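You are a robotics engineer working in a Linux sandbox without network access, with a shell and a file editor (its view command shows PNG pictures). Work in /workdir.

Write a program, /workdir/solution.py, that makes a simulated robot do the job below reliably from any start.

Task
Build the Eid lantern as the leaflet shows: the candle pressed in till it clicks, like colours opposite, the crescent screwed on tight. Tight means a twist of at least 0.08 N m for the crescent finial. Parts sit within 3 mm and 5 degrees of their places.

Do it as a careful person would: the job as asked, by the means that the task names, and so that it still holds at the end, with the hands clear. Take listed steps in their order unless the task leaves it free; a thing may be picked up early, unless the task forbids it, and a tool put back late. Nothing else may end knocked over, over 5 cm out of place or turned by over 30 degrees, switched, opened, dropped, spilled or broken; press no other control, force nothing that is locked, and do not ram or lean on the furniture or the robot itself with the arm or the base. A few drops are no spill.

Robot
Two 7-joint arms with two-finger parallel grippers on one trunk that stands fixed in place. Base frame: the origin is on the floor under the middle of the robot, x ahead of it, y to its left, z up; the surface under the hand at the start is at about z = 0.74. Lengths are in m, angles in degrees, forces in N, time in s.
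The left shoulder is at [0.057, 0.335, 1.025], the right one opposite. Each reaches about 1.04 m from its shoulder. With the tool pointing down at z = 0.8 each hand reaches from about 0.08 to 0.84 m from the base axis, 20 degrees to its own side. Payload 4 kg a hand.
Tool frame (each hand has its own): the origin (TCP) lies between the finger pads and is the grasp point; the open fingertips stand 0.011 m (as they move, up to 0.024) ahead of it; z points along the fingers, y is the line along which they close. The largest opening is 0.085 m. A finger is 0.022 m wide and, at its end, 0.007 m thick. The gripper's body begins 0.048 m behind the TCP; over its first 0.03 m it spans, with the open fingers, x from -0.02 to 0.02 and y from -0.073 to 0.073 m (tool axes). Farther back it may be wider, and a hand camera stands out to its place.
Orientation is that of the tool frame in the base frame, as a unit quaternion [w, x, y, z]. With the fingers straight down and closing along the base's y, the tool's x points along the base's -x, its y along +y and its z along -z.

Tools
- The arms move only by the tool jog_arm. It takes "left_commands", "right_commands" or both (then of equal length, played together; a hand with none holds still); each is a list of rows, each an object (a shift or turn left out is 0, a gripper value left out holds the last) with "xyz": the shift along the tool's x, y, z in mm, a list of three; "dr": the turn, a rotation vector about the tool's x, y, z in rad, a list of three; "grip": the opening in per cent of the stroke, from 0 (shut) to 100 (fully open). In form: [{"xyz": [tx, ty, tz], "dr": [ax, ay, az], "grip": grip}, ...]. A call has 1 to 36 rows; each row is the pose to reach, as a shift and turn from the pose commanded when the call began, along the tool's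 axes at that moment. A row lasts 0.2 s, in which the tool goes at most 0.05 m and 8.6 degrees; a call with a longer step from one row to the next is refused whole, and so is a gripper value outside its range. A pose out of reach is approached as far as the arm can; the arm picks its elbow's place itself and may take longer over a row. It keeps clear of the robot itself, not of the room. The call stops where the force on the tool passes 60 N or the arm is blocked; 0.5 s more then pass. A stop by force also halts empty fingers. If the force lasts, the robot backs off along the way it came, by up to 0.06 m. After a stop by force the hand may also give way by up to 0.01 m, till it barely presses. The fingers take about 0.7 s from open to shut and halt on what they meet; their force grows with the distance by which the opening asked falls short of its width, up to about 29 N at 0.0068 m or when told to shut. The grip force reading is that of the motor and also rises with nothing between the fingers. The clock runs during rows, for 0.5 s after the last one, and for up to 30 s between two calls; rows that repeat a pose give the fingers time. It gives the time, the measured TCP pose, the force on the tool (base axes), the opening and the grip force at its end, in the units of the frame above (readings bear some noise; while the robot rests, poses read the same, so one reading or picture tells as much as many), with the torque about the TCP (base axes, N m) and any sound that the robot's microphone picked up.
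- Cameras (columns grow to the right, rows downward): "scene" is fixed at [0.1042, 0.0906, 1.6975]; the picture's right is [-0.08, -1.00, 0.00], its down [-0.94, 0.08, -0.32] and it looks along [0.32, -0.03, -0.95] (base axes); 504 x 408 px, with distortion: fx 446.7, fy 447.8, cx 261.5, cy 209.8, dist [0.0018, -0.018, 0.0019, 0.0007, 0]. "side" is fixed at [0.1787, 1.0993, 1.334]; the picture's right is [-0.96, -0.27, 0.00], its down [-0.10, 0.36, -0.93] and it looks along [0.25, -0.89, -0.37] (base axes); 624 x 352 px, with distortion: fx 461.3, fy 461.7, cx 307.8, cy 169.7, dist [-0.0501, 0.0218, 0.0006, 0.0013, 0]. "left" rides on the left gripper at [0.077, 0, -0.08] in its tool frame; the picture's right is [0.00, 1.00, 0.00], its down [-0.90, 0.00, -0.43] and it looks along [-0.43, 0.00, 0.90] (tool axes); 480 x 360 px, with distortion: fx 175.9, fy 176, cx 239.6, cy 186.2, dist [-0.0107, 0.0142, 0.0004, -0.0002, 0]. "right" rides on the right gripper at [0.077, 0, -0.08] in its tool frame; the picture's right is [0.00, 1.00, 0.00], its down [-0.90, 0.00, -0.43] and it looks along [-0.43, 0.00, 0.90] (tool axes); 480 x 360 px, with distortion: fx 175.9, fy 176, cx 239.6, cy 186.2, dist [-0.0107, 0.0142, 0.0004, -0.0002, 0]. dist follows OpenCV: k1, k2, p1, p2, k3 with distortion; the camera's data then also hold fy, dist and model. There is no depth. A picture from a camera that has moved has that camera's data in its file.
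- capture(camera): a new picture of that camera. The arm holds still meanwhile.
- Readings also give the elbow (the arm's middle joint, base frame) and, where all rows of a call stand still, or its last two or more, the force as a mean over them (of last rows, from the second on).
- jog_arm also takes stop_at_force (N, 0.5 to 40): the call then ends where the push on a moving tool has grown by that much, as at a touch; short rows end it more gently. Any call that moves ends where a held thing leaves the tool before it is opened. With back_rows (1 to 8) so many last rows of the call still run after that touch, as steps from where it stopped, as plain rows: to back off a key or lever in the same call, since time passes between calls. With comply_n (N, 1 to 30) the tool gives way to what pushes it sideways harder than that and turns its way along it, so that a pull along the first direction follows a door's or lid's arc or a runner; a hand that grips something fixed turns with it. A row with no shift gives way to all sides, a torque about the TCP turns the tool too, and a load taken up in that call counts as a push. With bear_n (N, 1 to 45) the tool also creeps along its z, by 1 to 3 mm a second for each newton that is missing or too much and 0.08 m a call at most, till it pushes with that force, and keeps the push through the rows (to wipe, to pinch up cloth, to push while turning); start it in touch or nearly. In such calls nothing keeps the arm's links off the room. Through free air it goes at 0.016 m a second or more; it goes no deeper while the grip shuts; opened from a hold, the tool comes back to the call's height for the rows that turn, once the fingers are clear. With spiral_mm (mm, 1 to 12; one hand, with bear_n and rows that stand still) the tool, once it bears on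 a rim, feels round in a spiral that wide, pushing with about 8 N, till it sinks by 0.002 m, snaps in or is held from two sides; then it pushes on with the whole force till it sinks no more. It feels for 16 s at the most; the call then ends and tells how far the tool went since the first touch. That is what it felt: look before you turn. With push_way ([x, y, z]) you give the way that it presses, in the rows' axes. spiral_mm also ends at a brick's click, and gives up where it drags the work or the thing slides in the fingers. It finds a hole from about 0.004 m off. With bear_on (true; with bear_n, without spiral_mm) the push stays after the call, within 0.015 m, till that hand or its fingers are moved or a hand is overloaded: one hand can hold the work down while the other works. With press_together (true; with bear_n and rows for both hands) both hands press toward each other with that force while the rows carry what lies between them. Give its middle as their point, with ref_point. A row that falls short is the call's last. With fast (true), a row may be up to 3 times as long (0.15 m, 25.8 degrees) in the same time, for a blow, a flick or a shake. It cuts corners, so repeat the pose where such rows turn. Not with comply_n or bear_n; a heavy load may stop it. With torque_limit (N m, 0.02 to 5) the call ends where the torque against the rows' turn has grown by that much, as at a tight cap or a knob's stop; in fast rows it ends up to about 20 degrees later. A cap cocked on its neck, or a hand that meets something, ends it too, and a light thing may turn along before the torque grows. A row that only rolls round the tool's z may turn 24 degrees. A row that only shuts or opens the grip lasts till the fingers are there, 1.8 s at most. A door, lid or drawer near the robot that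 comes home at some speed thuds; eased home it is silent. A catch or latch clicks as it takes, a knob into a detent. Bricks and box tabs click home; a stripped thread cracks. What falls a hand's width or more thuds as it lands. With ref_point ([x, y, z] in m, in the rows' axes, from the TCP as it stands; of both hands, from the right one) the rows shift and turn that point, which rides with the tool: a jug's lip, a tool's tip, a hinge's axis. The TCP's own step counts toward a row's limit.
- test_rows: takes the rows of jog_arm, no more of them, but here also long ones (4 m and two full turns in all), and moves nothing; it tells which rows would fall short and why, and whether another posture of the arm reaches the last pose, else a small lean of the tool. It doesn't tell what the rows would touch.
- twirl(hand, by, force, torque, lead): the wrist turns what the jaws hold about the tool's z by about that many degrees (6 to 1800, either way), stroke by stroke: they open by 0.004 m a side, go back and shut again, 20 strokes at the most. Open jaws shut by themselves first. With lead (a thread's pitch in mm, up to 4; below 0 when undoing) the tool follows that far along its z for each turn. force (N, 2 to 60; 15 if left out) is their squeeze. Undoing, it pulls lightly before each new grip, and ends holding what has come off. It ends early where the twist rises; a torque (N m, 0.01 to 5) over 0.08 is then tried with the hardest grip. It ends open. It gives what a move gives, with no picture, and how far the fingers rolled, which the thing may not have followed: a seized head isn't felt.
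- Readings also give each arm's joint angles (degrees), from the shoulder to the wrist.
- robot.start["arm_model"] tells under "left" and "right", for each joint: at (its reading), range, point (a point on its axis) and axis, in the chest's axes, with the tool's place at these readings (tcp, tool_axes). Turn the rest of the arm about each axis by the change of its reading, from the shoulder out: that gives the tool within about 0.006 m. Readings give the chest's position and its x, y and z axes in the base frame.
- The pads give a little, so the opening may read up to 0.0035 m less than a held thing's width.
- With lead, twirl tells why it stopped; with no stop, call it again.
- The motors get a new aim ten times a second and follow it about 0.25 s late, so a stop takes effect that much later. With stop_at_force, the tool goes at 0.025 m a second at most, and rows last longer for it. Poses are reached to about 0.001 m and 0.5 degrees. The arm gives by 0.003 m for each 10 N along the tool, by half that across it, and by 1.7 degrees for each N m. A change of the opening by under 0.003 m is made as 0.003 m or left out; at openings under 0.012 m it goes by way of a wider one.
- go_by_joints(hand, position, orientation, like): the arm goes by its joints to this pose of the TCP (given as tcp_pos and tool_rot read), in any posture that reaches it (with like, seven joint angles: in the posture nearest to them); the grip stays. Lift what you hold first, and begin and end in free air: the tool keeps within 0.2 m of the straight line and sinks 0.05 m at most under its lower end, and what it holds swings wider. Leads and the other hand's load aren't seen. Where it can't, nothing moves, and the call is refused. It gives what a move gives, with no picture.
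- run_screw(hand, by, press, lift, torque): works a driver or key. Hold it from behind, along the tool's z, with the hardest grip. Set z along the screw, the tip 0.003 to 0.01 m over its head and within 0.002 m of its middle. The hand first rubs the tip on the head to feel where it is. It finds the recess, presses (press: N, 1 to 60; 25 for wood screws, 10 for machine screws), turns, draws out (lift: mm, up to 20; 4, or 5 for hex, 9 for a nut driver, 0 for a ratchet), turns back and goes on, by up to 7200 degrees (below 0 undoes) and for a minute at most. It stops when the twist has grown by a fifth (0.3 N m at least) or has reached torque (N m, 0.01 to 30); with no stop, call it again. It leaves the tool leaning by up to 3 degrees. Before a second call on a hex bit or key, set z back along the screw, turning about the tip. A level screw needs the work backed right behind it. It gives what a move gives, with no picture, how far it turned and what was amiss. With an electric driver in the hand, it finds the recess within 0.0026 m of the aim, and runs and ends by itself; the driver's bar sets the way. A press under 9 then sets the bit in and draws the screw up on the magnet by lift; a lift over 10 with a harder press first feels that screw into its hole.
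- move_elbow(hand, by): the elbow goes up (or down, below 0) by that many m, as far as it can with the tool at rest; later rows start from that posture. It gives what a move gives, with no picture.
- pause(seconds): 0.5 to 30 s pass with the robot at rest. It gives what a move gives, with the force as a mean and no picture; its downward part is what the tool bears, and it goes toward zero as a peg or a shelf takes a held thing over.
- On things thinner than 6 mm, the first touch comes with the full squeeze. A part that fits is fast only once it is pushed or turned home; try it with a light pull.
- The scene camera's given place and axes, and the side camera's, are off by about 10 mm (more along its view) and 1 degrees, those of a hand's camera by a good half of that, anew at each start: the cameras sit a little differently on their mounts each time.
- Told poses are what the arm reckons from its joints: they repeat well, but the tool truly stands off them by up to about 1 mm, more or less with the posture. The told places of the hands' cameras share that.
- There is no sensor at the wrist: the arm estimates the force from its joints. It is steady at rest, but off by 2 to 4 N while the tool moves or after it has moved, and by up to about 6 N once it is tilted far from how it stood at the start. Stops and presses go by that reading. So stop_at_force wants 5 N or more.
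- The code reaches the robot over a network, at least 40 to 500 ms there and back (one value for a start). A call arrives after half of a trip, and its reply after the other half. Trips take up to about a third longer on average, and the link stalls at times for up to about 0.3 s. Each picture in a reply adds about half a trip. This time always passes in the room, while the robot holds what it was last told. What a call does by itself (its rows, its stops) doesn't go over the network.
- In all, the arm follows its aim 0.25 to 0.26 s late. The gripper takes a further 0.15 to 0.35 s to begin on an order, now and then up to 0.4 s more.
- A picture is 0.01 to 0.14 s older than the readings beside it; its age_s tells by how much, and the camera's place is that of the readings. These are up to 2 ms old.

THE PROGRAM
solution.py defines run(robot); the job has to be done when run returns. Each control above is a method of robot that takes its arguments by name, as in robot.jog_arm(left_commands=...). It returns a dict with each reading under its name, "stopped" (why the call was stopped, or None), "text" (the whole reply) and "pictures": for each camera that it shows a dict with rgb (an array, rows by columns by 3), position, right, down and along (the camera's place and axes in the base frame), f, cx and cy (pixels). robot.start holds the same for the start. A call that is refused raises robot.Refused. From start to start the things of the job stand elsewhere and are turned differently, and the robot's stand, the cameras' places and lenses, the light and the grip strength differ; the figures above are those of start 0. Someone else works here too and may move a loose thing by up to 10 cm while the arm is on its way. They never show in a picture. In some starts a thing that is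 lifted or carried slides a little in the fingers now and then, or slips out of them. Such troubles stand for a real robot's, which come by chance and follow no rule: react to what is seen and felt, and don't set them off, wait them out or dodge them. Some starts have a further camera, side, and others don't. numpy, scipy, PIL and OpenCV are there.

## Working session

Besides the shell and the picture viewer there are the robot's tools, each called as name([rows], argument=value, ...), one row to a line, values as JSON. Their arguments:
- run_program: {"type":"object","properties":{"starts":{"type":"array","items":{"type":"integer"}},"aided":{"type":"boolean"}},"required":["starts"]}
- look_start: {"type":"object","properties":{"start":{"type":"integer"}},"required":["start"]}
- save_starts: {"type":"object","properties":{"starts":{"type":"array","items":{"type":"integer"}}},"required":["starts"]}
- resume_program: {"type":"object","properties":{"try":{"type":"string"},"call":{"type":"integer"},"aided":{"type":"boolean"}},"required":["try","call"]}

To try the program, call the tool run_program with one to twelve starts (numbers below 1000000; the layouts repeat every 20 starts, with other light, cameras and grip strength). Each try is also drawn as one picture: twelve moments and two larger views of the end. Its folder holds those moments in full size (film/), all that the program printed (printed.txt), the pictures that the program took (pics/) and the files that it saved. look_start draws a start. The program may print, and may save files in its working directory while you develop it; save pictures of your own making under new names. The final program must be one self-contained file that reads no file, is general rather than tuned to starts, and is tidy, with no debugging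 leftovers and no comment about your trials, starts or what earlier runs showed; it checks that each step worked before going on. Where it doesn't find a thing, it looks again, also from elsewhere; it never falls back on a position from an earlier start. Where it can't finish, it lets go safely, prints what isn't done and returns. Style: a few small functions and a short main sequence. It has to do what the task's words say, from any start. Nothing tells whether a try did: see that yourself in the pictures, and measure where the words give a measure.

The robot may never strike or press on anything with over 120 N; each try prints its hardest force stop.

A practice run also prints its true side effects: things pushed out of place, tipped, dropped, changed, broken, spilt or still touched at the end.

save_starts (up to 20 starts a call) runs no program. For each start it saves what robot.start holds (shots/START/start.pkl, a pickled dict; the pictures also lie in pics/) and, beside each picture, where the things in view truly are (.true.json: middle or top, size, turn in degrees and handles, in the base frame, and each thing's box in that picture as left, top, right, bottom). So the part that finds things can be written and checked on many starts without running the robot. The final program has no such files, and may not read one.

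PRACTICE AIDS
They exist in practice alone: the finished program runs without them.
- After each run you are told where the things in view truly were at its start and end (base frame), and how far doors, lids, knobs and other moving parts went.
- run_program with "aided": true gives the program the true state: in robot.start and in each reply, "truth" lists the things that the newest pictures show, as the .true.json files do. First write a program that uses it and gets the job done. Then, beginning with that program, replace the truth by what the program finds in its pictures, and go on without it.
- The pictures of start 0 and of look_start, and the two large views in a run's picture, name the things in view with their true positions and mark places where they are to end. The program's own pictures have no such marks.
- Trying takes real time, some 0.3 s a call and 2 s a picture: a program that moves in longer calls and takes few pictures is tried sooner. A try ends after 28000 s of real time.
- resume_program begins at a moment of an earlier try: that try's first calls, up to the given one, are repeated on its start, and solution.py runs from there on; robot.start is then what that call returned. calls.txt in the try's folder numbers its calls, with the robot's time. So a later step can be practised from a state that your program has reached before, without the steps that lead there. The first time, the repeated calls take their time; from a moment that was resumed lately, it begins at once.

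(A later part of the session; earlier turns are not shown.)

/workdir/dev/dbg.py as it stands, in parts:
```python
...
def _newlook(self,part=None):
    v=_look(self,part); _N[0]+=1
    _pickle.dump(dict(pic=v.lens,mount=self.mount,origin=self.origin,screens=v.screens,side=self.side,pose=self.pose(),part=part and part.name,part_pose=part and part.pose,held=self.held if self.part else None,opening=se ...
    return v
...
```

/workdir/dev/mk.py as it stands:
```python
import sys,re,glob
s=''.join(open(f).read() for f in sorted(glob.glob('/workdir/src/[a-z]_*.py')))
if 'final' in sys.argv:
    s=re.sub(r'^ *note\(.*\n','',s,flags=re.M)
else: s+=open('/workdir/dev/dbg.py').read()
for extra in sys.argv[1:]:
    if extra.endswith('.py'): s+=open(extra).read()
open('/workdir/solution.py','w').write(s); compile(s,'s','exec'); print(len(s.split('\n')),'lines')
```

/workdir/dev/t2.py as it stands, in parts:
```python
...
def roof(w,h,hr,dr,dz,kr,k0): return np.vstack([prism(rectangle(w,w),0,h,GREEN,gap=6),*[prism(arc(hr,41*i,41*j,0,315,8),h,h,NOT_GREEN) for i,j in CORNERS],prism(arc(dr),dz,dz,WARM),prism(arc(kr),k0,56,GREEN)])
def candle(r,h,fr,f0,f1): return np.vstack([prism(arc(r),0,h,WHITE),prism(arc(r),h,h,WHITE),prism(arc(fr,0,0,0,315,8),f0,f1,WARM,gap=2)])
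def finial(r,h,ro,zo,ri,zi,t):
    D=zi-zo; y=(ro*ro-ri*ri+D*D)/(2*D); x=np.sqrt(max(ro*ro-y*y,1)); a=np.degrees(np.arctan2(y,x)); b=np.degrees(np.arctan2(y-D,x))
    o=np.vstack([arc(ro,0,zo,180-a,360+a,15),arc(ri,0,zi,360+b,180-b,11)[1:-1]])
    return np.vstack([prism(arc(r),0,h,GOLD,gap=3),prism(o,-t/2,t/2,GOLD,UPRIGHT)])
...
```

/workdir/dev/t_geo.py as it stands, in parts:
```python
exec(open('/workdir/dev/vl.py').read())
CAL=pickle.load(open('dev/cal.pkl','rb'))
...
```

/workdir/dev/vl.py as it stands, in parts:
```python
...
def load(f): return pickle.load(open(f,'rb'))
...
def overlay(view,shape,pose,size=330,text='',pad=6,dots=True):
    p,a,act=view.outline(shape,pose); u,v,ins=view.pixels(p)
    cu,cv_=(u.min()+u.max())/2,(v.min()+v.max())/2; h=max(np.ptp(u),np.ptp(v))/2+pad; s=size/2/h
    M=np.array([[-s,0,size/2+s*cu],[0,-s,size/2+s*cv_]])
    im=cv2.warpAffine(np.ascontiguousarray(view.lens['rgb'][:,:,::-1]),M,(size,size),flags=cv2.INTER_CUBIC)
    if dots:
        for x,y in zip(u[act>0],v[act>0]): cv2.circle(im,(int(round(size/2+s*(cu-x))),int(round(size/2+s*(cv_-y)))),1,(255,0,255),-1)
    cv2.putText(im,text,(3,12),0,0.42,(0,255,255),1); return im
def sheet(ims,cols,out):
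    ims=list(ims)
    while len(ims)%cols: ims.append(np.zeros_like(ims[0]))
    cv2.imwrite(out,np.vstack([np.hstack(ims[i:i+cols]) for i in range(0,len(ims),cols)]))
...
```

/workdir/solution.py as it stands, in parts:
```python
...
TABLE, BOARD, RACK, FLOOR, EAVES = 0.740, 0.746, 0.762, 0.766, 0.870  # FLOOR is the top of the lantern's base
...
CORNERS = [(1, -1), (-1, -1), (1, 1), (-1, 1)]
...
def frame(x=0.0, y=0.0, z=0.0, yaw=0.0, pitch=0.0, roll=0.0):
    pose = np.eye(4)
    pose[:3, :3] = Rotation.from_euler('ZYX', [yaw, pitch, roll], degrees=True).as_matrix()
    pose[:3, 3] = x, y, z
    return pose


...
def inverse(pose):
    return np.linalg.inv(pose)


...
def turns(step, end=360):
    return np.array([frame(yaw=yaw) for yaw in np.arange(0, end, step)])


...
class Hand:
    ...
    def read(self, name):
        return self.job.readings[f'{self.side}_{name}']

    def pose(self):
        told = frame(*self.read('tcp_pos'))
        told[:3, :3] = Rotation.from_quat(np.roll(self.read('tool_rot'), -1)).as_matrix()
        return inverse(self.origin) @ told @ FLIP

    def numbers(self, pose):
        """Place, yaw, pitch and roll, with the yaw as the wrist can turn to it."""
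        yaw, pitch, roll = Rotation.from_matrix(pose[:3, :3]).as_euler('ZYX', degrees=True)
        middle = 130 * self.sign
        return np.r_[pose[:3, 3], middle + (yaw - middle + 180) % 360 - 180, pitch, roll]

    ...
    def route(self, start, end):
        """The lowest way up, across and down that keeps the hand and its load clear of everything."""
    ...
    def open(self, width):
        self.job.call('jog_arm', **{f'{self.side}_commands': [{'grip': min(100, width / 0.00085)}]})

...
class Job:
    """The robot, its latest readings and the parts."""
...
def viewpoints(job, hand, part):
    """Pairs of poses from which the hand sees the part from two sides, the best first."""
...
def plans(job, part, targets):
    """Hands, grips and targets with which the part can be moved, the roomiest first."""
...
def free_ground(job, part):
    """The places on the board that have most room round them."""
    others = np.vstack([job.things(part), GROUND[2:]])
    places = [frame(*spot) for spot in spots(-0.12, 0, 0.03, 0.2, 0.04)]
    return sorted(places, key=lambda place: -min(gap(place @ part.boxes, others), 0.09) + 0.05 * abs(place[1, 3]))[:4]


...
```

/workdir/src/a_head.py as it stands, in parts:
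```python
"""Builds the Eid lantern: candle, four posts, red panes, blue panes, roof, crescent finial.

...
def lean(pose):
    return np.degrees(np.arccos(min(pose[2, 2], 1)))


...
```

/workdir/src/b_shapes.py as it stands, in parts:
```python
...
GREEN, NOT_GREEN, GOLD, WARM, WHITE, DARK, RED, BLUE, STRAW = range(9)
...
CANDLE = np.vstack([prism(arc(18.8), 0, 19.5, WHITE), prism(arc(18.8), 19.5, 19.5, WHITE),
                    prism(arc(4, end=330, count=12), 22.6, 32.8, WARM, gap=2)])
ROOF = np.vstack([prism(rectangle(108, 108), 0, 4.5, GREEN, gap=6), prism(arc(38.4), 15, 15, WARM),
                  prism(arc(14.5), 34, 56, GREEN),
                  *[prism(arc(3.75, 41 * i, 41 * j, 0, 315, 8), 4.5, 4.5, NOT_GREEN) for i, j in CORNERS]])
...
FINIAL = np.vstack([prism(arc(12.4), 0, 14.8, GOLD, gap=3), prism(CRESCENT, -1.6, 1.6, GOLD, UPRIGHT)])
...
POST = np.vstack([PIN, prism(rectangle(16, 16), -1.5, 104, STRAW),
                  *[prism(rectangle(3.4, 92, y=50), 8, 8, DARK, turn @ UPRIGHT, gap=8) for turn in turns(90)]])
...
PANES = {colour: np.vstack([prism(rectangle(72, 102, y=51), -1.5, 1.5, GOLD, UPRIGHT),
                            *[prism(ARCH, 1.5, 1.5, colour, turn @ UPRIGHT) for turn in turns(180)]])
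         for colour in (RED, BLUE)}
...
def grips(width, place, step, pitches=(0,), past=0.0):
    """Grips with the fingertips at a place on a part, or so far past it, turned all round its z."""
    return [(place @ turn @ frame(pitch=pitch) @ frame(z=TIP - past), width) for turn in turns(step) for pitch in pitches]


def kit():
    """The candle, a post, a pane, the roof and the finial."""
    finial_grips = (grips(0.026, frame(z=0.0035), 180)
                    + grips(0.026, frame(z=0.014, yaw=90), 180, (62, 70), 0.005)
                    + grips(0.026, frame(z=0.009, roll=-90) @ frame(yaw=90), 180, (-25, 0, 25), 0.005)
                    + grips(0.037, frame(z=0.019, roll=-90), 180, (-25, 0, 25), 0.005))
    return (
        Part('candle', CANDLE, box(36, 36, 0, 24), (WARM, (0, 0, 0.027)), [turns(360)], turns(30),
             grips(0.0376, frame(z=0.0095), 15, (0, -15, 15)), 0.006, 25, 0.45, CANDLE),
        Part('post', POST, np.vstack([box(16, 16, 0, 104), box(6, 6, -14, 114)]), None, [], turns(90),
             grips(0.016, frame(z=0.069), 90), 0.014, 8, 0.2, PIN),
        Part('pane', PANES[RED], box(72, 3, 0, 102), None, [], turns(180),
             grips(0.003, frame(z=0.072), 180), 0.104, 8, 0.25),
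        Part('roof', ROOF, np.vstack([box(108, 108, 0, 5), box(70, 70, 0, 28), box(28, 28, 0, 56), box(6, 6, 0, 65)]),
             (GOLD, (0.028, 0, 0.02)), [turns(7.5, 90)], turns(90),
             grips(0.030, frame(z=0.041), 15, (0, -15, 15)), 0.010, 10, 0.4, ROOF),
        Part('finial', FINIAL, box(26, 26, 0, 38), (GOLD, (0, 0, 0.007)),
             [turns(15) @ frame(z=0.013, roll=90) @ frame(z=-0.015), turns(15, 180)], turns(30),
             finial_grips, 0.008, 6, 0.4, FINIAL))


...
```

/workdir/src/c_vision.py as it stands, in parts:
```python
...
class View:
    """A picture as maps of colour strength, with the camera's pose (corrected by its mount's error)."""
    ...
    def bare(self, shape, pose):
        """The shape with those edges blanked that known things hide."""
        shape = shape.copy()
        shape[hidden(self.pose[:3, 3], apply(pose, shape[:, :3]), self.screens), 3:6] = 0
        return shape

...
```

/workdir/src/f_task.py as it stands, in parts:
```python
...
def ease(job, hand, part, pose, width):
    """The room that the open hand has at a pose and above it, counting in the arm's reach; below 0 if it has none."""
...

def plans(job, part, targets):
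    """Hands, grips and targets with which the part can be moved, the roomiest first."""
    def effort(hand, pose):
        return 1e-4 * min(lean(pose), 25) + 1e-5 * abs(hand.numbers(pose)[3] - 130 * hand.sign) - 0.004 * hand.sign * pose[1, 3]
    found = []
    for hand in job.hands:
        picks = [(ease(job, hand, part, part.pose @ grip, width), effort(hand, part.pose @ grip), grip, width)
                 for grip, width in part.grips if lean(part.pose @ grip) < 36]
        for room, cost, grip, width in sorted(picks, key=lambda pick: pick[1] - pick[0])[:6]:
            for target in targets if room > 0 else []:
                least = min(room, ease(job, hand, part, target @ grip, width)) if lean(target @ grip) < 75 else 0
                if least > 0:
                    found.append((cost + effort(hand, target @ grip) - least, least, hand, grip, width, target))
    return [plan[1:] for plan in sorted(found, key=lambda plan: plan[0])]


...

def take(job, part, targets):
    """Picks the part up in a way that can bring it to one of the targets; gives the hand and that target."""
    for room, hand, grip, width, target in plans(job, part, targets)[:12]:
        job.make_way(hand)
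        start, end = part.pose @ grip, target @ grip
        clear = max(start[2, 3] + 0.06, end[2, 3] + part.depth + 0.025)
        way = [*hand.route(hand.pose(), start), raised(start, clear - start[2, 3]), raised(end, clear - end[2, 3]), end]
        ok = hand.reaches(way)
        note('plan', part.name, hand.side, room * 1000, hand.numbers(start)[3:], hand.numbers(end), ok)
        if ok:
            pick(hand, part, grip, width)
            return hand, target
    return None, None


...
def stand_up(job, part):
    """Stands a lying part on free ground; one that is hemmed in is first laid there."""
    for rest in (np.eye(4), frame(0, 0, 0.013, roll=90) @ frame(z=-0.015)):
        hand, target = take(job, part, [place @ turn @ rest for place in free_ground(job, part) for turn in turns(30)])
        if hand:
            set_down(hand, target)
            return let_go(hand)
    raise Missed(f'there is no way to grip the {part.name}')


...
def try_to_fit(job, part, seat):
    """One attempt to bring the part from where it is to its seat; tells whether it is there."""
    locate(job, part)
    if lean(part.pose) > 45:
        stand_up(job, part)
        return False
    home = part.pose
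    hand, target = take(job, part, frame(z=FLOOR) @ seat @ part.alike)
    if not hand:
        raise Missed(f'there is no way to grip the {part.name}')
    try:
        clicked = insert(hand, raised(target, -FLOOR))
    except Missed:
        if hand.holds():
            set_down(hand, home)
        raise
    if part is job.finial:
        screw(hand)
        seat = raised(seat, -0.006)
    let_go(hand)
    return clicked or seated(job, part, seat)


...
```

```bash
cd /workdir && cat > dev/mock.py <<'E'
import sys,json,glob,time,pickle
exec(open('/workdir/solution.py').read())
def note(*a,**k): pass
np.set_printoptions(suppress=True,precision=3,linewidth=200)
class Fake:
    Refused=KeyError
    def __init__(s,n): s.start=pickle.load(open(f'/workdir/shots/{n}/start.pkl','rb'))
def layout(n):
    T={}
    for f in glob.glob(f'/workdir/shots/{n}/pics/*.true.json'):
        for x in json.load(open(f))['things']: T[x['name']]=x
    job=Job(Fake(n)); b=T['lantern base']['centre']
    for h in job.hands: h.origin=frame(b[0],b[1])
    def at(k): c=T[k]['centre']; return c[0]-b[0],c[1]-b[1],c[2],T[k]['yaw']
    job.candle.pose=frame(*at('battery candle'))@frame(z=-0.018); job.roof.pose=frame(*at('lantern roof'))@frame(z=-0.032)
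    job.finial.pose=frame(*at('crescent finial'))@frame(roll=90)@frame(z=-0.019)
    return job
def show(job,part,targets,tag):
    t=time.time(); P=plans(job,part,targets); t=time.time()-t
    if not P: print('   ',tag,'NONE'); return None
    room,hand,grip,width,target=P[0]; t1=time.time()
    nv=[len(viewpoints(job,h,part)) for h in job.hands]; t2=time.time()
    hand.part,hand.held=part,inverse(grip); job.readings[hand.side+'_opening']=width
    way=hand.route(part.pose@grip,target@grip); hand.part=None
    if room<0.0095 or tag in sys.argv: print('   ',tag,hand.side,'room %.1f'%(room*1000),hand.numbers(part.pose@grip)[3:].round(),hand.numbers(target@grip).round(2),'w',width,'h %.2f'%way[0][2,3],nv,'%.1f %.1f %.1f'%(t,t2-t1,time.time()-t2))
    part.pose=target; return target
if __name__=='__main__':
  for n in [int(a) for a in sys.argv[1:] if a.isdigit()] or range(19):
    job=layout(n); print(n); B=frame(z=FLOOR)
    show(job,job.candle,B@job.candle.alike,'candle')
    for post,(i,j) in zip(job.posts,CORNERS): show(job,post,B@frame(.041*i,.041*j)@post.alike,'post')
    for pane,yaw in zip([job.panes[k] for k in (0,3,1,2)],(-90,90,0,180)): show(job,pane,B@frame(yaw=yaw)@frame(y=.041)@pane.alike,'pane')
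    show(job,job.roof,frame(z=EAVES)@job.roof.alike,'roof'); f=job.finial
    for k in range(2):
        if show(job,f,[p@t for p in free_ground(job,f) for t in turns(30)],'stand') is not None: break
        show(job,f,[p@t@frame(0,0,0.013,roll=90)@frame(z=-0.015) for p in free_ground(job,f) for t in turns(30)],'LAY')
    show(job,f,frame(z=0.932)@f.alike,'finial')
E
python3 dev/mock.py 0 candle post pane roof stand finial; python3 dev/mock.py stand
```

```text
0
    candle left room 15.0 [128.   0.   0.] [  0.    0.    0.8 135.    0.    0. ] w 0.0376 h 0.87 [30, 30] 1.3 0.3 0.0
    post left room 15.0 [90.  0.  0.] [ 0.04 -0.04  0.86 90.    0.    0.  ] w 0.016 h 0.95 [23, 4] 0.2 0.3 0.0
    post left room 15.0 [90.  0.  0.] [-0.04 -0.04  0.86 90.    0.    0.  ] w 0.016 h 0.95 [10, 0] 0.1 0.2 0.0
    post left room 15.0 [90.  0.  0.] [ 0.04  0.04  0.86 90.    0.    0.  ] w 0.016 h 0.95 [24, 0] 0.1 0.2 0.0
    post left room 15.0 [90.  0.  0.] [-0.04  0.04  0.86 90.    0.    0.  ] w 0.016 h 0.95 [10, 0] 0.1 0.2 0.0
    pane right room 15.0 [-90.   0.   0.] [  0.04   0.     0.86 -90.     0.     0.  ] w 0.003 h 1.01 [7, 20] 0.1 0.3 0.0
    pane right room 15.0 [-90.   0.   0.] [ -0.04   0.     0.86 -90.     0.     0.  ] w 0.003 h 1.01 [0, 8] 0.0 0.2 0.0
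    pane right room 15.0 [-90.   0.   0.] [   0.      0.04    0.86 -180.      0.      0.  ] w 0.003 h 1.01 [0, 7] 0.1 0.2 0.0
    pane right room 15.0 [-90.   0.   0.] [  -0.     -0.04    0.86 -180.      0.      0.  ] w 0.003 h 1.01 [1, 22] 0.0 0.2 0.0
    roof left room 15.0 [136.   0.   0.] [  0.     0.     0.93 105.     0.     0.  ] w 0.03 h 0.97 [25, 15] 0.5 0.2 0.0
    stand right room 12.5 [-176.  -28.    0.] [ -0.14  -0.17   0.77 -60.    62.     0.  ] w 0.026 h 0.87 [19, 20] 0.6 0.2 0.0
    finial right room 10.7 [-150.    0.    0.] [   0.      0.      0.96 -120.      0.      0.  ] w 0.026 h 0.99 [17, 20] 0.1 0.2 0.0
0
    stand right room 12.5 [-176.  -28.    0.] [ -0.14  -0.17   0.77 -60.    62.     0.  ] w 0.026 h 0.87 [19, 20] 0.6 0.2 0.0
1
    stand left room 12.5 [106. -28.   0.] [-0.14  0.17  0.77 60.   62.   -0.  ] w 0.026 h 0.87 [11, 9] 0.7 0.2 0.0
2
    stand NONE
    stand NONE
    finial right room 7.5 [-60.  25.   0.] [ -0.02   0.     0.95  -0.   -65.     0.  ] w 0.026 h 0.99 [20, 20] 0.1 0.2 0.1
3
    stand NONE
    stand NONE
    finial left room 8.4 [ 30. -20.   0.] [ -0.01   0.01   0.95 120.    70.     0.  ] w 0.026 h 0.99 [26, 10] 0.1 0.2 0.1
4
    stand right room 12.5 [-213.  -28.    0.] [ -0.14  -0.17   0.77 -60.    62.     0.  ] w 0.026 h 0.87 [18, 25] 0.4 0.2 0.0
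5
    stand right room 12.5 [-49. -28.   0.] [ -0.14  -0.17   0.77 -60.    62.     0.  ] w 0.026 h 0.87 [19, 21] 0.4 0.2 0.0
6
    stand right room 12.0 [-251.  -28.    0.] [ -0.14  -0.17   0.77 -60.    62.     0.  ] w 0.026 h 0.93 [10, 17] 0.6 0.2 0.0
7
    post left room 1.3 [90.  0.  0.] [ 0.04 -0.04  0.86 90.    0.    0.  ] w 0.016 h 0.95 [20, 1] 0.1 0.2 0.0
    stand NONE
    stand NONE
    finial right room 8.4 [-210.  -20.    0.] [  -0.01   -0.01    0.95 -120.     70.      0.  ] w 0.026 h 0.99 [6, 30] 0.1 0.2 0.1
8
    stand NONE
    stand right room 12.5 [-210.  -28.    0.] [ -0.14  -0.17   0.77 -60.    62.     0.  ] w 0.026 h 0.87 [14, 12] 0.7 0.2 0.0
9
    stand NONE
    stand NONE
    finial left room 8.4 [ 60. -20.   0.] [ -0.01   0.01   0.95 120.    70.     0.  ] w 0.026 h 0.99 [15, 30] 0.1 0.2 0.1
10
    stand left room 12.5 [137. -28.   0.] [-0.14  0.17  0.77 60.   62.   -0.  ] w 0.026 h 0.87 [15, 16] 0.5 0.2 0.0
11
    stand left room 12.5 [ 47. -28.   0.] [-0.14  0.17  0.77 60.   62.   -0.  ] w 0.026 h 0.93 [14, 19] 0.5 0.2 0.0
12
    stand left room 12.5 [ 55. -28.   0.] [-0.14  0.17  0.77 60.   62.   -0.  ] w 0.026 h 0.89 [13, 12] 0.6 0.2 0.0
13
    stand left room 12.5 [ 26. -28.   0.] [-0.14  0.17  0.77 60.   62.   -0.  ] w 0.026 h 0.87 [18, 18] 0.5 0.2 0.0
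14
    stand NONE
    stand NONE
    finial right room 8.4 [-120.  -20.    0.] [  -0.01   -0.01    0.95 -120.     70.      0.  ] w 0.026 h 0.99 [15, 30] 0.1 0.2 0.0
15
    stand left room 12.5 [ 93. -28.   0.] [-0.14  0.17  0.77 60.   62.   -0.  ] w 0.026 h 0.87 [13, 13] 0.4 0.2 0.0
16
    stand right room 12.5 [-48. -28.   0.] [ -0.14  -0.17   0.77 -60.    62.     0.  ] w 0.026 h 0.89 [12, 15] 0.4 0.2 0.0
17
    stand NONE
    LAY right room 3.5 [-165.  -25.    0.] [  -0.14   -0.2     0.77 -120.    -25.      0.  ] w 0.037 h 0.87 [12, 12] 0.4 0.3 0.0
    stand right room 12.5 [-210.  -28.    0.] [ -0.14  -0.17   0.77 -60.    62.     0.  ] w 0.026 h 0.87 [14, 14] 0.7 0.2 0.0
18
    stand NONE
    stand right room 12.5 [-210.  -28.    0.] [ -0.14  -0.17   0.77 -60.    62.     0.  ] w 0.026 h 0.87 [4, 13] 0.5 0.1 0.0
```

```bash
cd /workdir && python3 - <<'E'
s=open('src/b_shapes.py').read()
a=s.index("    finial_grips = ("); b=s.index("    return (\n")
s=s[:a]+s[b:]
s=s.replace("finial_grips, 0.008","grips(0.026, frame(z=0.0035), 180), 0.008")
s=s.replace("grips(0.016, frame(z=0.069), 90)","grips(0.016, frame(z=0.069), 90, (0, -15, 15))").replace("grips(0.003, frame(z=0.072), 180)","grips(0.003, frame(z=0.072), 180, (0, -15, 15))")
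s=s.replace("[turns(15) @ frame(z=0.013, roll=90) @ frame(z=-0.015),","[turns(15) @ LYING,")
s=s.replace("def kit():",'''LYING = frame(z=0.013, roll=90) @ frame(z=-0.015)  # the finial on its side
RIGHTING = grips(0.026, frame(z=0.014, yaw=90), 180, (62, 70), 0.005)
SHIFTING = (grips(0.026, frame(z=0.009, roll=-90) @ frame(yaw=90), 180, (-25, 0, 25), 0.005)
            + grips(0.037, frame(z=0.019, roll=-90), 180, (-25, 0, 25), 0.005))


def kit():''')
open('src/b_shapes.py','w').write(s)
s=open('src/f_task.py').read()
s=s.replace("def plans(job, part, targets):","def plans(job, part, holds, targets):").replace("for grip, width in part.grips if","for grip, width in holds if")
s=s.replace("def take(job, part, targets):","def take(job, part, holds, targets):").replace("plans(job, part, targets)[:12]","plans(job, part, holds, targets)[:12]")
s=s.replace("""    for rest in (np.eye(4), frame(0, 0, 0.013, roll=90) @ frame(z=-0.015)):
        hand, target = take(job, part, [""","""    for holds, rest in ((RIGHTING, np.eye(4)), (SHIFTING, LYING)):
        hand, target = take(job, part, holds, [""")
s=s.replace("take(job, part, frame(z=FLOOR)","take(job, part, part.grips, frame(z=FLOOR)")
s=s.replace("ease(job, hand, part, target @ grip, width)) if lean(target @ grip) < 75 else 0","ease(job, hand, part, target @ grip, width))")
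open('src/f_task.py','w').write(s)
s=open('dev/mock.py').read()
s=s.replace("plans(job,part,targets)","plans(job,part,{'stand':RIGHTING,'LAY':SHIFTING}.get(tag,part.grips),targets)")
open('dev/mock.py','w').write(s)
E
python3 dev/mk.py; python3 dev/mock.py LAY | tr '\n' '|'
```

```text
914 lines
0|1|2|    stand NONE|    LAY left room 15.0 [109.   0.   0.] [ -0.15   0.17   0.78 120.     0.     0.  ] w 0.026 h 0.87 [17, 19] 1.6 0.2 0.0|    stand NONE|    LAY left room 15.0 [120.   0.   0.] [ -0.15   0.17   0.78 120.     0.     0.  ] w 0.026 h 0.87 [20, 20] 1.9 0.2 0.0|    finial NONE|3|4|5|6|7|8|9|    stand NONE|    LAY right room 15.0 [-127.    0.    0.] [  -0.15   -0.19    0.78 -120.      0.      0.  ] w 0.026 h 0.87 [14, 18] 1.2 0.2 0.0|    stand left room 6.6 [ 60. -28.   0.] [-0.14  0.17  0.77 60.   62.   -0.  ] w 0.026 h 0.87 [15, 30] 0.2 0.2 0.0|10|11|12|13|14|    stand NONE|    LAY right room 15.0 [-112.    0.    0.] [  -0.15   -0.21    0.78 -120.      0.      0.  ] w 0.026 h 0.87 [1, 29] 1.2 0.2 0.0|15|16|17|    stand NONE|    LAY right room 3.5 [-165.  -25.    0.] [  -0.14   -0.2     0.77 -120.    -25.      0.  ] w 0.037 h 0.87 [12, 12] 0.3 0.2 0.0|18|    stand NONE|    LAY right room 10.9 [-188.  -25.    0.] [  -0.14   -0.2     0.77 -120.    -25.      0.  ] w 0.037 h 0.87 [3, 15] 1.6 0.1 0.0|
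```

run_program(starts=[0], aided=true)

```text
start 0: the program ran to its end; ended at 244 s after 163 calls; force stops 0; side effects: none; picture: runs/014_start0/film.png
truly, at the start (base frame, m): corner post middle [0.472, 0.277, 0.812], turned -90.0 degrees; corner post middle [0.472, 0.212, 0.812], turned -90.0 degrees; corner post middle [0.542, 0.277, 0.812], turned -90.0 degrees; corner post middle [0.542, 0.212, 0.812], turned -90.0 degrees; red window pane middle [0.472, -0.163, 0.797], turned -90.0 degrees; blue window pane middle [0.472, -0.263, 0.797], turned -90.0 degrees; red window pane middle [0.542, -0.263, 0.797], turned -90.0 degrees; blue window pane middle [0.542, -0.163, 0.797], turned -90.0 degrees; lantern roof middle [0.336, 0.188, 0.778], turned 121.0 degrees; battery candle middle [0.364, 0.05, 0.764], turned 23.0 degrees; crescent finial middle [0.326, -0.139, 0.759], turned 94.0 degrees; lantern jig middle [0.427, 0.007, 0.751], turned -90.0 degrees; lantern base middle [0.467, 0.007, 0.759], turned -90.0 degrees; leaflet middle [0.77, -0.041, 0.873], turned -104.0 degrees
truly, at the end (base frame, m): corner post middle [0.473, 0.277, 0.812], turned -90.0 degrees; corner post middle [0.507, -0.035, 0.824], turned -93.0 degrees; corner post middle [0.543, 0.277, 0.812], turned -90.0 degrees; corner post middle [0.543, 0.212, 0.812], turned -90.0 degrees; red window pane middle [0.473, -0.163, 0.797], turned -90.0 degrees; blue window pane middle [0.473, -0.263, 0.797], turned -90.0 degrees; red window pane middle [0.543, -0.263, 0.797], turned -90.0 degrees; blue window pane middle [0.543, -0.163, 0.797], turned -90.0 degrees; lantern roof middle [0.336, 0.188, 0.778], turned 121.0 degrees; battery candle middle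 [0.468, 0.008, 0.793], turned 17.0 degrees; crescent finial middle [0.327, -0.137, 0.759], turned 94.0 degrees
 [1.5 2.2 0.0 -0.5 0.0 0.0] 
 159 #33 near [-0.3 0.2 19.1 -0.1 0.2 0.3]  TRUE [41.0 -41.0 835.0] y-90.0 t0
 161 #33 lowered [-0.5 1.0 8.4 0.3 0.3 0.3] stopped in row 2 (right hand): force False 
 161 #34 hold 0.657 0.264 [0.4 -0.0 -0.5 0.0 0.0 -0.0]  TRUE [41.0 -41.0 824.0] y-90.0 t1
 178 #34 SPIRAL 57.9, 59.3]
right_elbow: [0.2992, -0.188, 1.341]
right joints allow a turn about the tool's z of: [280.0, -160.0]
the right tool went since the first touch: [0.0042, -0.003, -0.0016]
chest position: [-0.0001, -0.0, 1.0248]
chest axes: [[1.0, 0.0, 0.0002], [0.0, 1.0, -0.0001], [-0.0002, 0.0001, 1.0]] 
 181 #35 hold 0.689 0.291 [-0.1 0.0 0.0 -0.0 0.0 -0.0]  TRUE [41.0 -41.0 862.0] y-92.0 t2
 183 #35 near [0.5 0.6 21.4 0.1 0.2 0.1]  TRUE [42.0 -39.0 840.0] y-92.0 t2
 184 #35 lowered [-0.6 0.3 6.7 0.1 0.1 0.1] stopped in row 2 (right hand): force False 
Trying again: the post does not go home.
 192 #37 inspect post 0.155 [39.9 -41.8 774.4 -5.3 0.1 0.1] 0.163 [39.5 -40.7 774.3 -6.0 0.4 0.8]  TRUE [40.0 -42.0 824.0] y-93.0 t0
 196 #39 inspect post 0.15 [40.2 -42.1 774.2 -4.2 0.1 0.1] 0.154 [39.6 -40.9 774.1 -4.9 0.5 0.8]  TRUE [40.0 -42.0 824.0] y-93.0 t0
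Trying again: the post is not to be found.
 201 #41 inspect post 0.152 [40.1 -41.8 774.2 -5.8 0.1 0.1] 0.162 [39.4 -40.5 774.3 -6.7 0.5 0.8]  TRUE [40.0 -42.0 824.0] y-93.0 t0
 205 #43 inspect post 0.159 [39.9 -41.8 773.9 -4.5 0.1 0.1] 0.166 [39.1 -40.4 773.9 -5.3 0.6 0.9]  TRUE [40.0 -42.0 824.0] y-93.0 t0
Trying again: the post is not to be found.
 210 #45 inspect post 0.142 [40.1 -42.1 774.0 -5.5 0.1 0.1] 0.148 [39.7 -41.1 773.9 -6.1 0.4 0.7]  TRUE [40.0 -42.0 824.0] y-93.0 t0
 216 #47 inspect post 0.18 [39.5 -42.6 774.6 -0.6 0.1 0.1] 0.182 [38.2 -44.8 775.5 1.0 0.7 -1.0]  TRUE [40.0 -42.0 824.0] y-93.0 t0
Trying again: the post is not to be found.
 222 #49 inspect post 0.198 [39.8 -42.1 774.6 -5.1 0.1 0.1] 0.192 [41.3 -41.3 774.9 -6.0 -0.7 0.6]  TRUE [40.0 -42.0 824.0] y-93.0 t0
 227 #51 inspect post 0.161 [39.7 -42.3 773.9 -3.5 0.1 0.1] 0.179 [37.6 -45.6 775.2 -0.5 0.9 -1.5]  TRUE [40.0 -42.0 824.0] y-93.0 t0
Trying again: the post is not to be found.
 232 #53 inspect post 0.181 [39.9 -42.2 774.6 -6.5 0.1 0.1] 0.19 [42.1 -41.0 774.8 -7.7 -1.1 0.9]  TRUE [40.0 -42.0 824.0] y-93.0 t0
 237 #55 inspect post 0.187 [39.5 -42.5 774.5 0.2 0.1 0.1] 0.19 [38.1 -44.7 774.9 1.7 0.8 -1.1]  TRUE [40.0 -42.0 824.0] y-93.0 t0
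Trying again: the post is not to be found.
The lantern is not finished: the post could not be fitted.
```

```bash
cd /workdir && head -50 runs/014_start0/printed.txt | grep -v " cal " | cut -c1-200
cat > dev/vv.py <<'E'
exec(open('/workdir/dev/vl.py').read())
def vload(run,n):
    d=load(glob.glob(f'/workdir/runs/{run}*/v{n:03d}.pkl')[0]); return d,View(d['pic'],d['mount'],d['origin'],d['screens'])
SH={'candle':CANDLE,'post':POST,'red pane':PANES[RED],'blue pane':PANES[BLUE],'pane':PANES[RED],'roof':ROOF,'finial':FINIAL}
if __name__=='__main__' and len(sys.argv)>2 and 'vv.py' in sys.argv[0]:
    ims=[]
    for n in sys.argv[2:]:
        d,v=vload(sys.argv[1],int(n.rstrip('fn')))
        if d['part'] and not n.endswith('f'):
            P=d['pose']@d['held'] if d['held'] is not None else d['part_pose']
            ims.append(overlay(v,v.bare(SH[d['part']],P),P,360,n,pad=14,dots=not n.endswith('n')))
        else:
            im=np.ascontiguousarray(d['pic']['rgb'][::-1,::-1,::-1]); cv2.putText(im,n,(3,12),0,0.42,(0,255,255),1); ims.append(im)
    w=max(i.shape[1] for i in ims); sheet([cv2.copyMakeBorder(i,0,0,0,w-i.shape[1],0) for i in ims],min(len(ims),1900//w),'/workdir/v/m.png')
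E
python3 dev/vv.py 014 30 31 32 33 34 36 37 46 47 36n
```

```text
   9 #1 base left 0.689 [-9.5 5.4 764.0 0.1 -0.6 -0.5] 
  31 #8 tuned 0.166 [-0.7 -1.1 -2.3 0.3 0.4 0.1] [467.2 6.7 0.3 0.1 0.0 0.0] 
  58 #15 tuned 0.133 [-6.1 1.7 2.9 -0.5 -0.5 0.1] [468.0 8.2 -0.5 0.1 0.0 0.0] 
  62 #16 colours [43.0 -30.0 -26.0 48.0] 
  64 #17 survey 0 roof 0.686 [-131.2 181.6 746.0 30.8 0.0 0.0] 
  64 #17 survey 0 candle 0.877 [-103.3 43.2 746.0 -5.6 0.0 0.0] 
  64 #17 survey 0 finial 0.595 [-160.1 -148.0 759.0 95.4 0.0 90.0] 
  70 #18 survey 1 finial 0.629 [-159.8 -148.0 759.0 94.6 0.0 90.0] 
  76 #19 survey 2 finial 0.428 [-159.1 -146.4 759.0 94.7 0.0 90.0] 
  82 #21 inspect candle 0.797 [-103.2 43.0 746.0 2.4 0.0 0.0] 0.797 [-103.1 43.1 745.9 2.9 -0.5 0.2]  TRUE [-103.0 43.0 764.0] y23.0 t0
  82 #21 plan candle left 15 [137.4 0.0 0.0] [0.0 0.0 0.8 135.0 0.0 0.0] True 
  92 #22 at grip 0.634 [0.4 -0.5 0.0 -0.1 0.0 0.0] 
  94 #22 gripped 0.0376 [0.5 -0.5 0.4 0.0 0.0 0.0] 
  96 #23 hold 0.557 0.557 [-0.0 -0.2 0.5 -0.0 0.0 -0.0]  TRUE [0.0 0.0 815.0] y20.0 t1
  96 #23 base now 0.808 [-0.0 -0.3 0.0 -0.1 0.0 0.0] 
  98 #23 near [-0.3 0.5 10.5 -0.0 0.1 0.0]  TRUE [-1.0 1.0 794.0] y20.0 t0
 100 #23 lowered [0.3 -0.3 1.0 -0.0 -0.1 -0.0] stopped in row 2 (left hand): force True 
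 107 #25 inspect post 0.342 [5.7 204.7 762.0 -2.9 0.0 0.0] 0.341 [5.9 204.0 762.4 -2.8 -0.2 -0.5]  TRUE [5.0 205.0 812.0] y-90.0 t0
 107 #25 plan post left 13.8 [87.1 0.0 0.0] [0.0 -0.0 0.9 90.0 0.0 0.0] True 
 117 #26 at grip 0.489 [-0.4 0.3 0.0 3.0 0.0 0.0] 
 118 #26 gripped 0.0164 [0.0 0.9 -0.1 0.0 0.0 0.0] 
 121 #27 hold 0.696 0.335 [-0.3 0.0 -5.0 0.0 0.0 -0.0]  TRUE [41.0 -41.0 850.0] y-90.0 t0
 121 #27 base now 0.69 [-0.5 0.2 0.0 0.1 0.0 0.0] 
 123 #27 near [-1.0 0.4 19.4 0.2 0.4 -0.2]  TRUE [41.0 -40.0 835.0] y-90.0 t1
 125 #27 lowered [0.4 0.5 0.2 0.2 -0.1 0.2] stopped in row 2 (left hand): force False 
 137 #29 inspect post 0.159 [41.9 -40.6 765.6 -2.3 0.0 0.0] 0.16 [41.0 -39.0 765.6 -3.1 0.5 1.0]  TRUE [42.0 -40.0 816.0] y-90.0 t0
 143 #31 inspect post 0.2 [41.1 -40.4 766.4 -2.5 0.0 0.0] 0.205 [42.9 -39.2 766.6 -3.7 -1.0 0.8]  TRUE [42.0 -40.0 816.0] y-90.0 t0
 143 #31 plan post right 15 [-92.5 0.0 0.0] [0.0 -0.0 0.9 -90.0 0.0 0.0] True 
 154 #32 at grip 0.321 [0.4 0.4 0.0 4.0 0.0 0.0] 
 155 #32 gripped 0.0159 [0.0 0.7 0.6 0.0 0.0 0.0] 
 157 #33 hold 0.715 0.214 [0.6 -0.0 0.0 -0.0 0.0 -0.0]  TRUE [42.0 -41.0 855.0] y-90.0 t0
 157 #33 base now 0.177 [1.5 2.2 0.0 -0.5 0.0 0.0] 
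 159 #33 near [-0.3 0.2 19.1 -0.1 0.2 0.3]  TRUE [41.0 -41.0 835.0] y-90.0 t0
 161 #33 lowered [-0.5 1.0 8.4 0.3 0.3 0.3] stopped in row 2 (right hand): force False 
 161 #34 hold 0.657 0.264 [0.4 -0.0 -0.5 0.0 0.0 -0.0]  TRUE [41.0 -41.0 824.0] y-90.0 t1
 178 #34 SPIRAL 57.9, 59.3]
```

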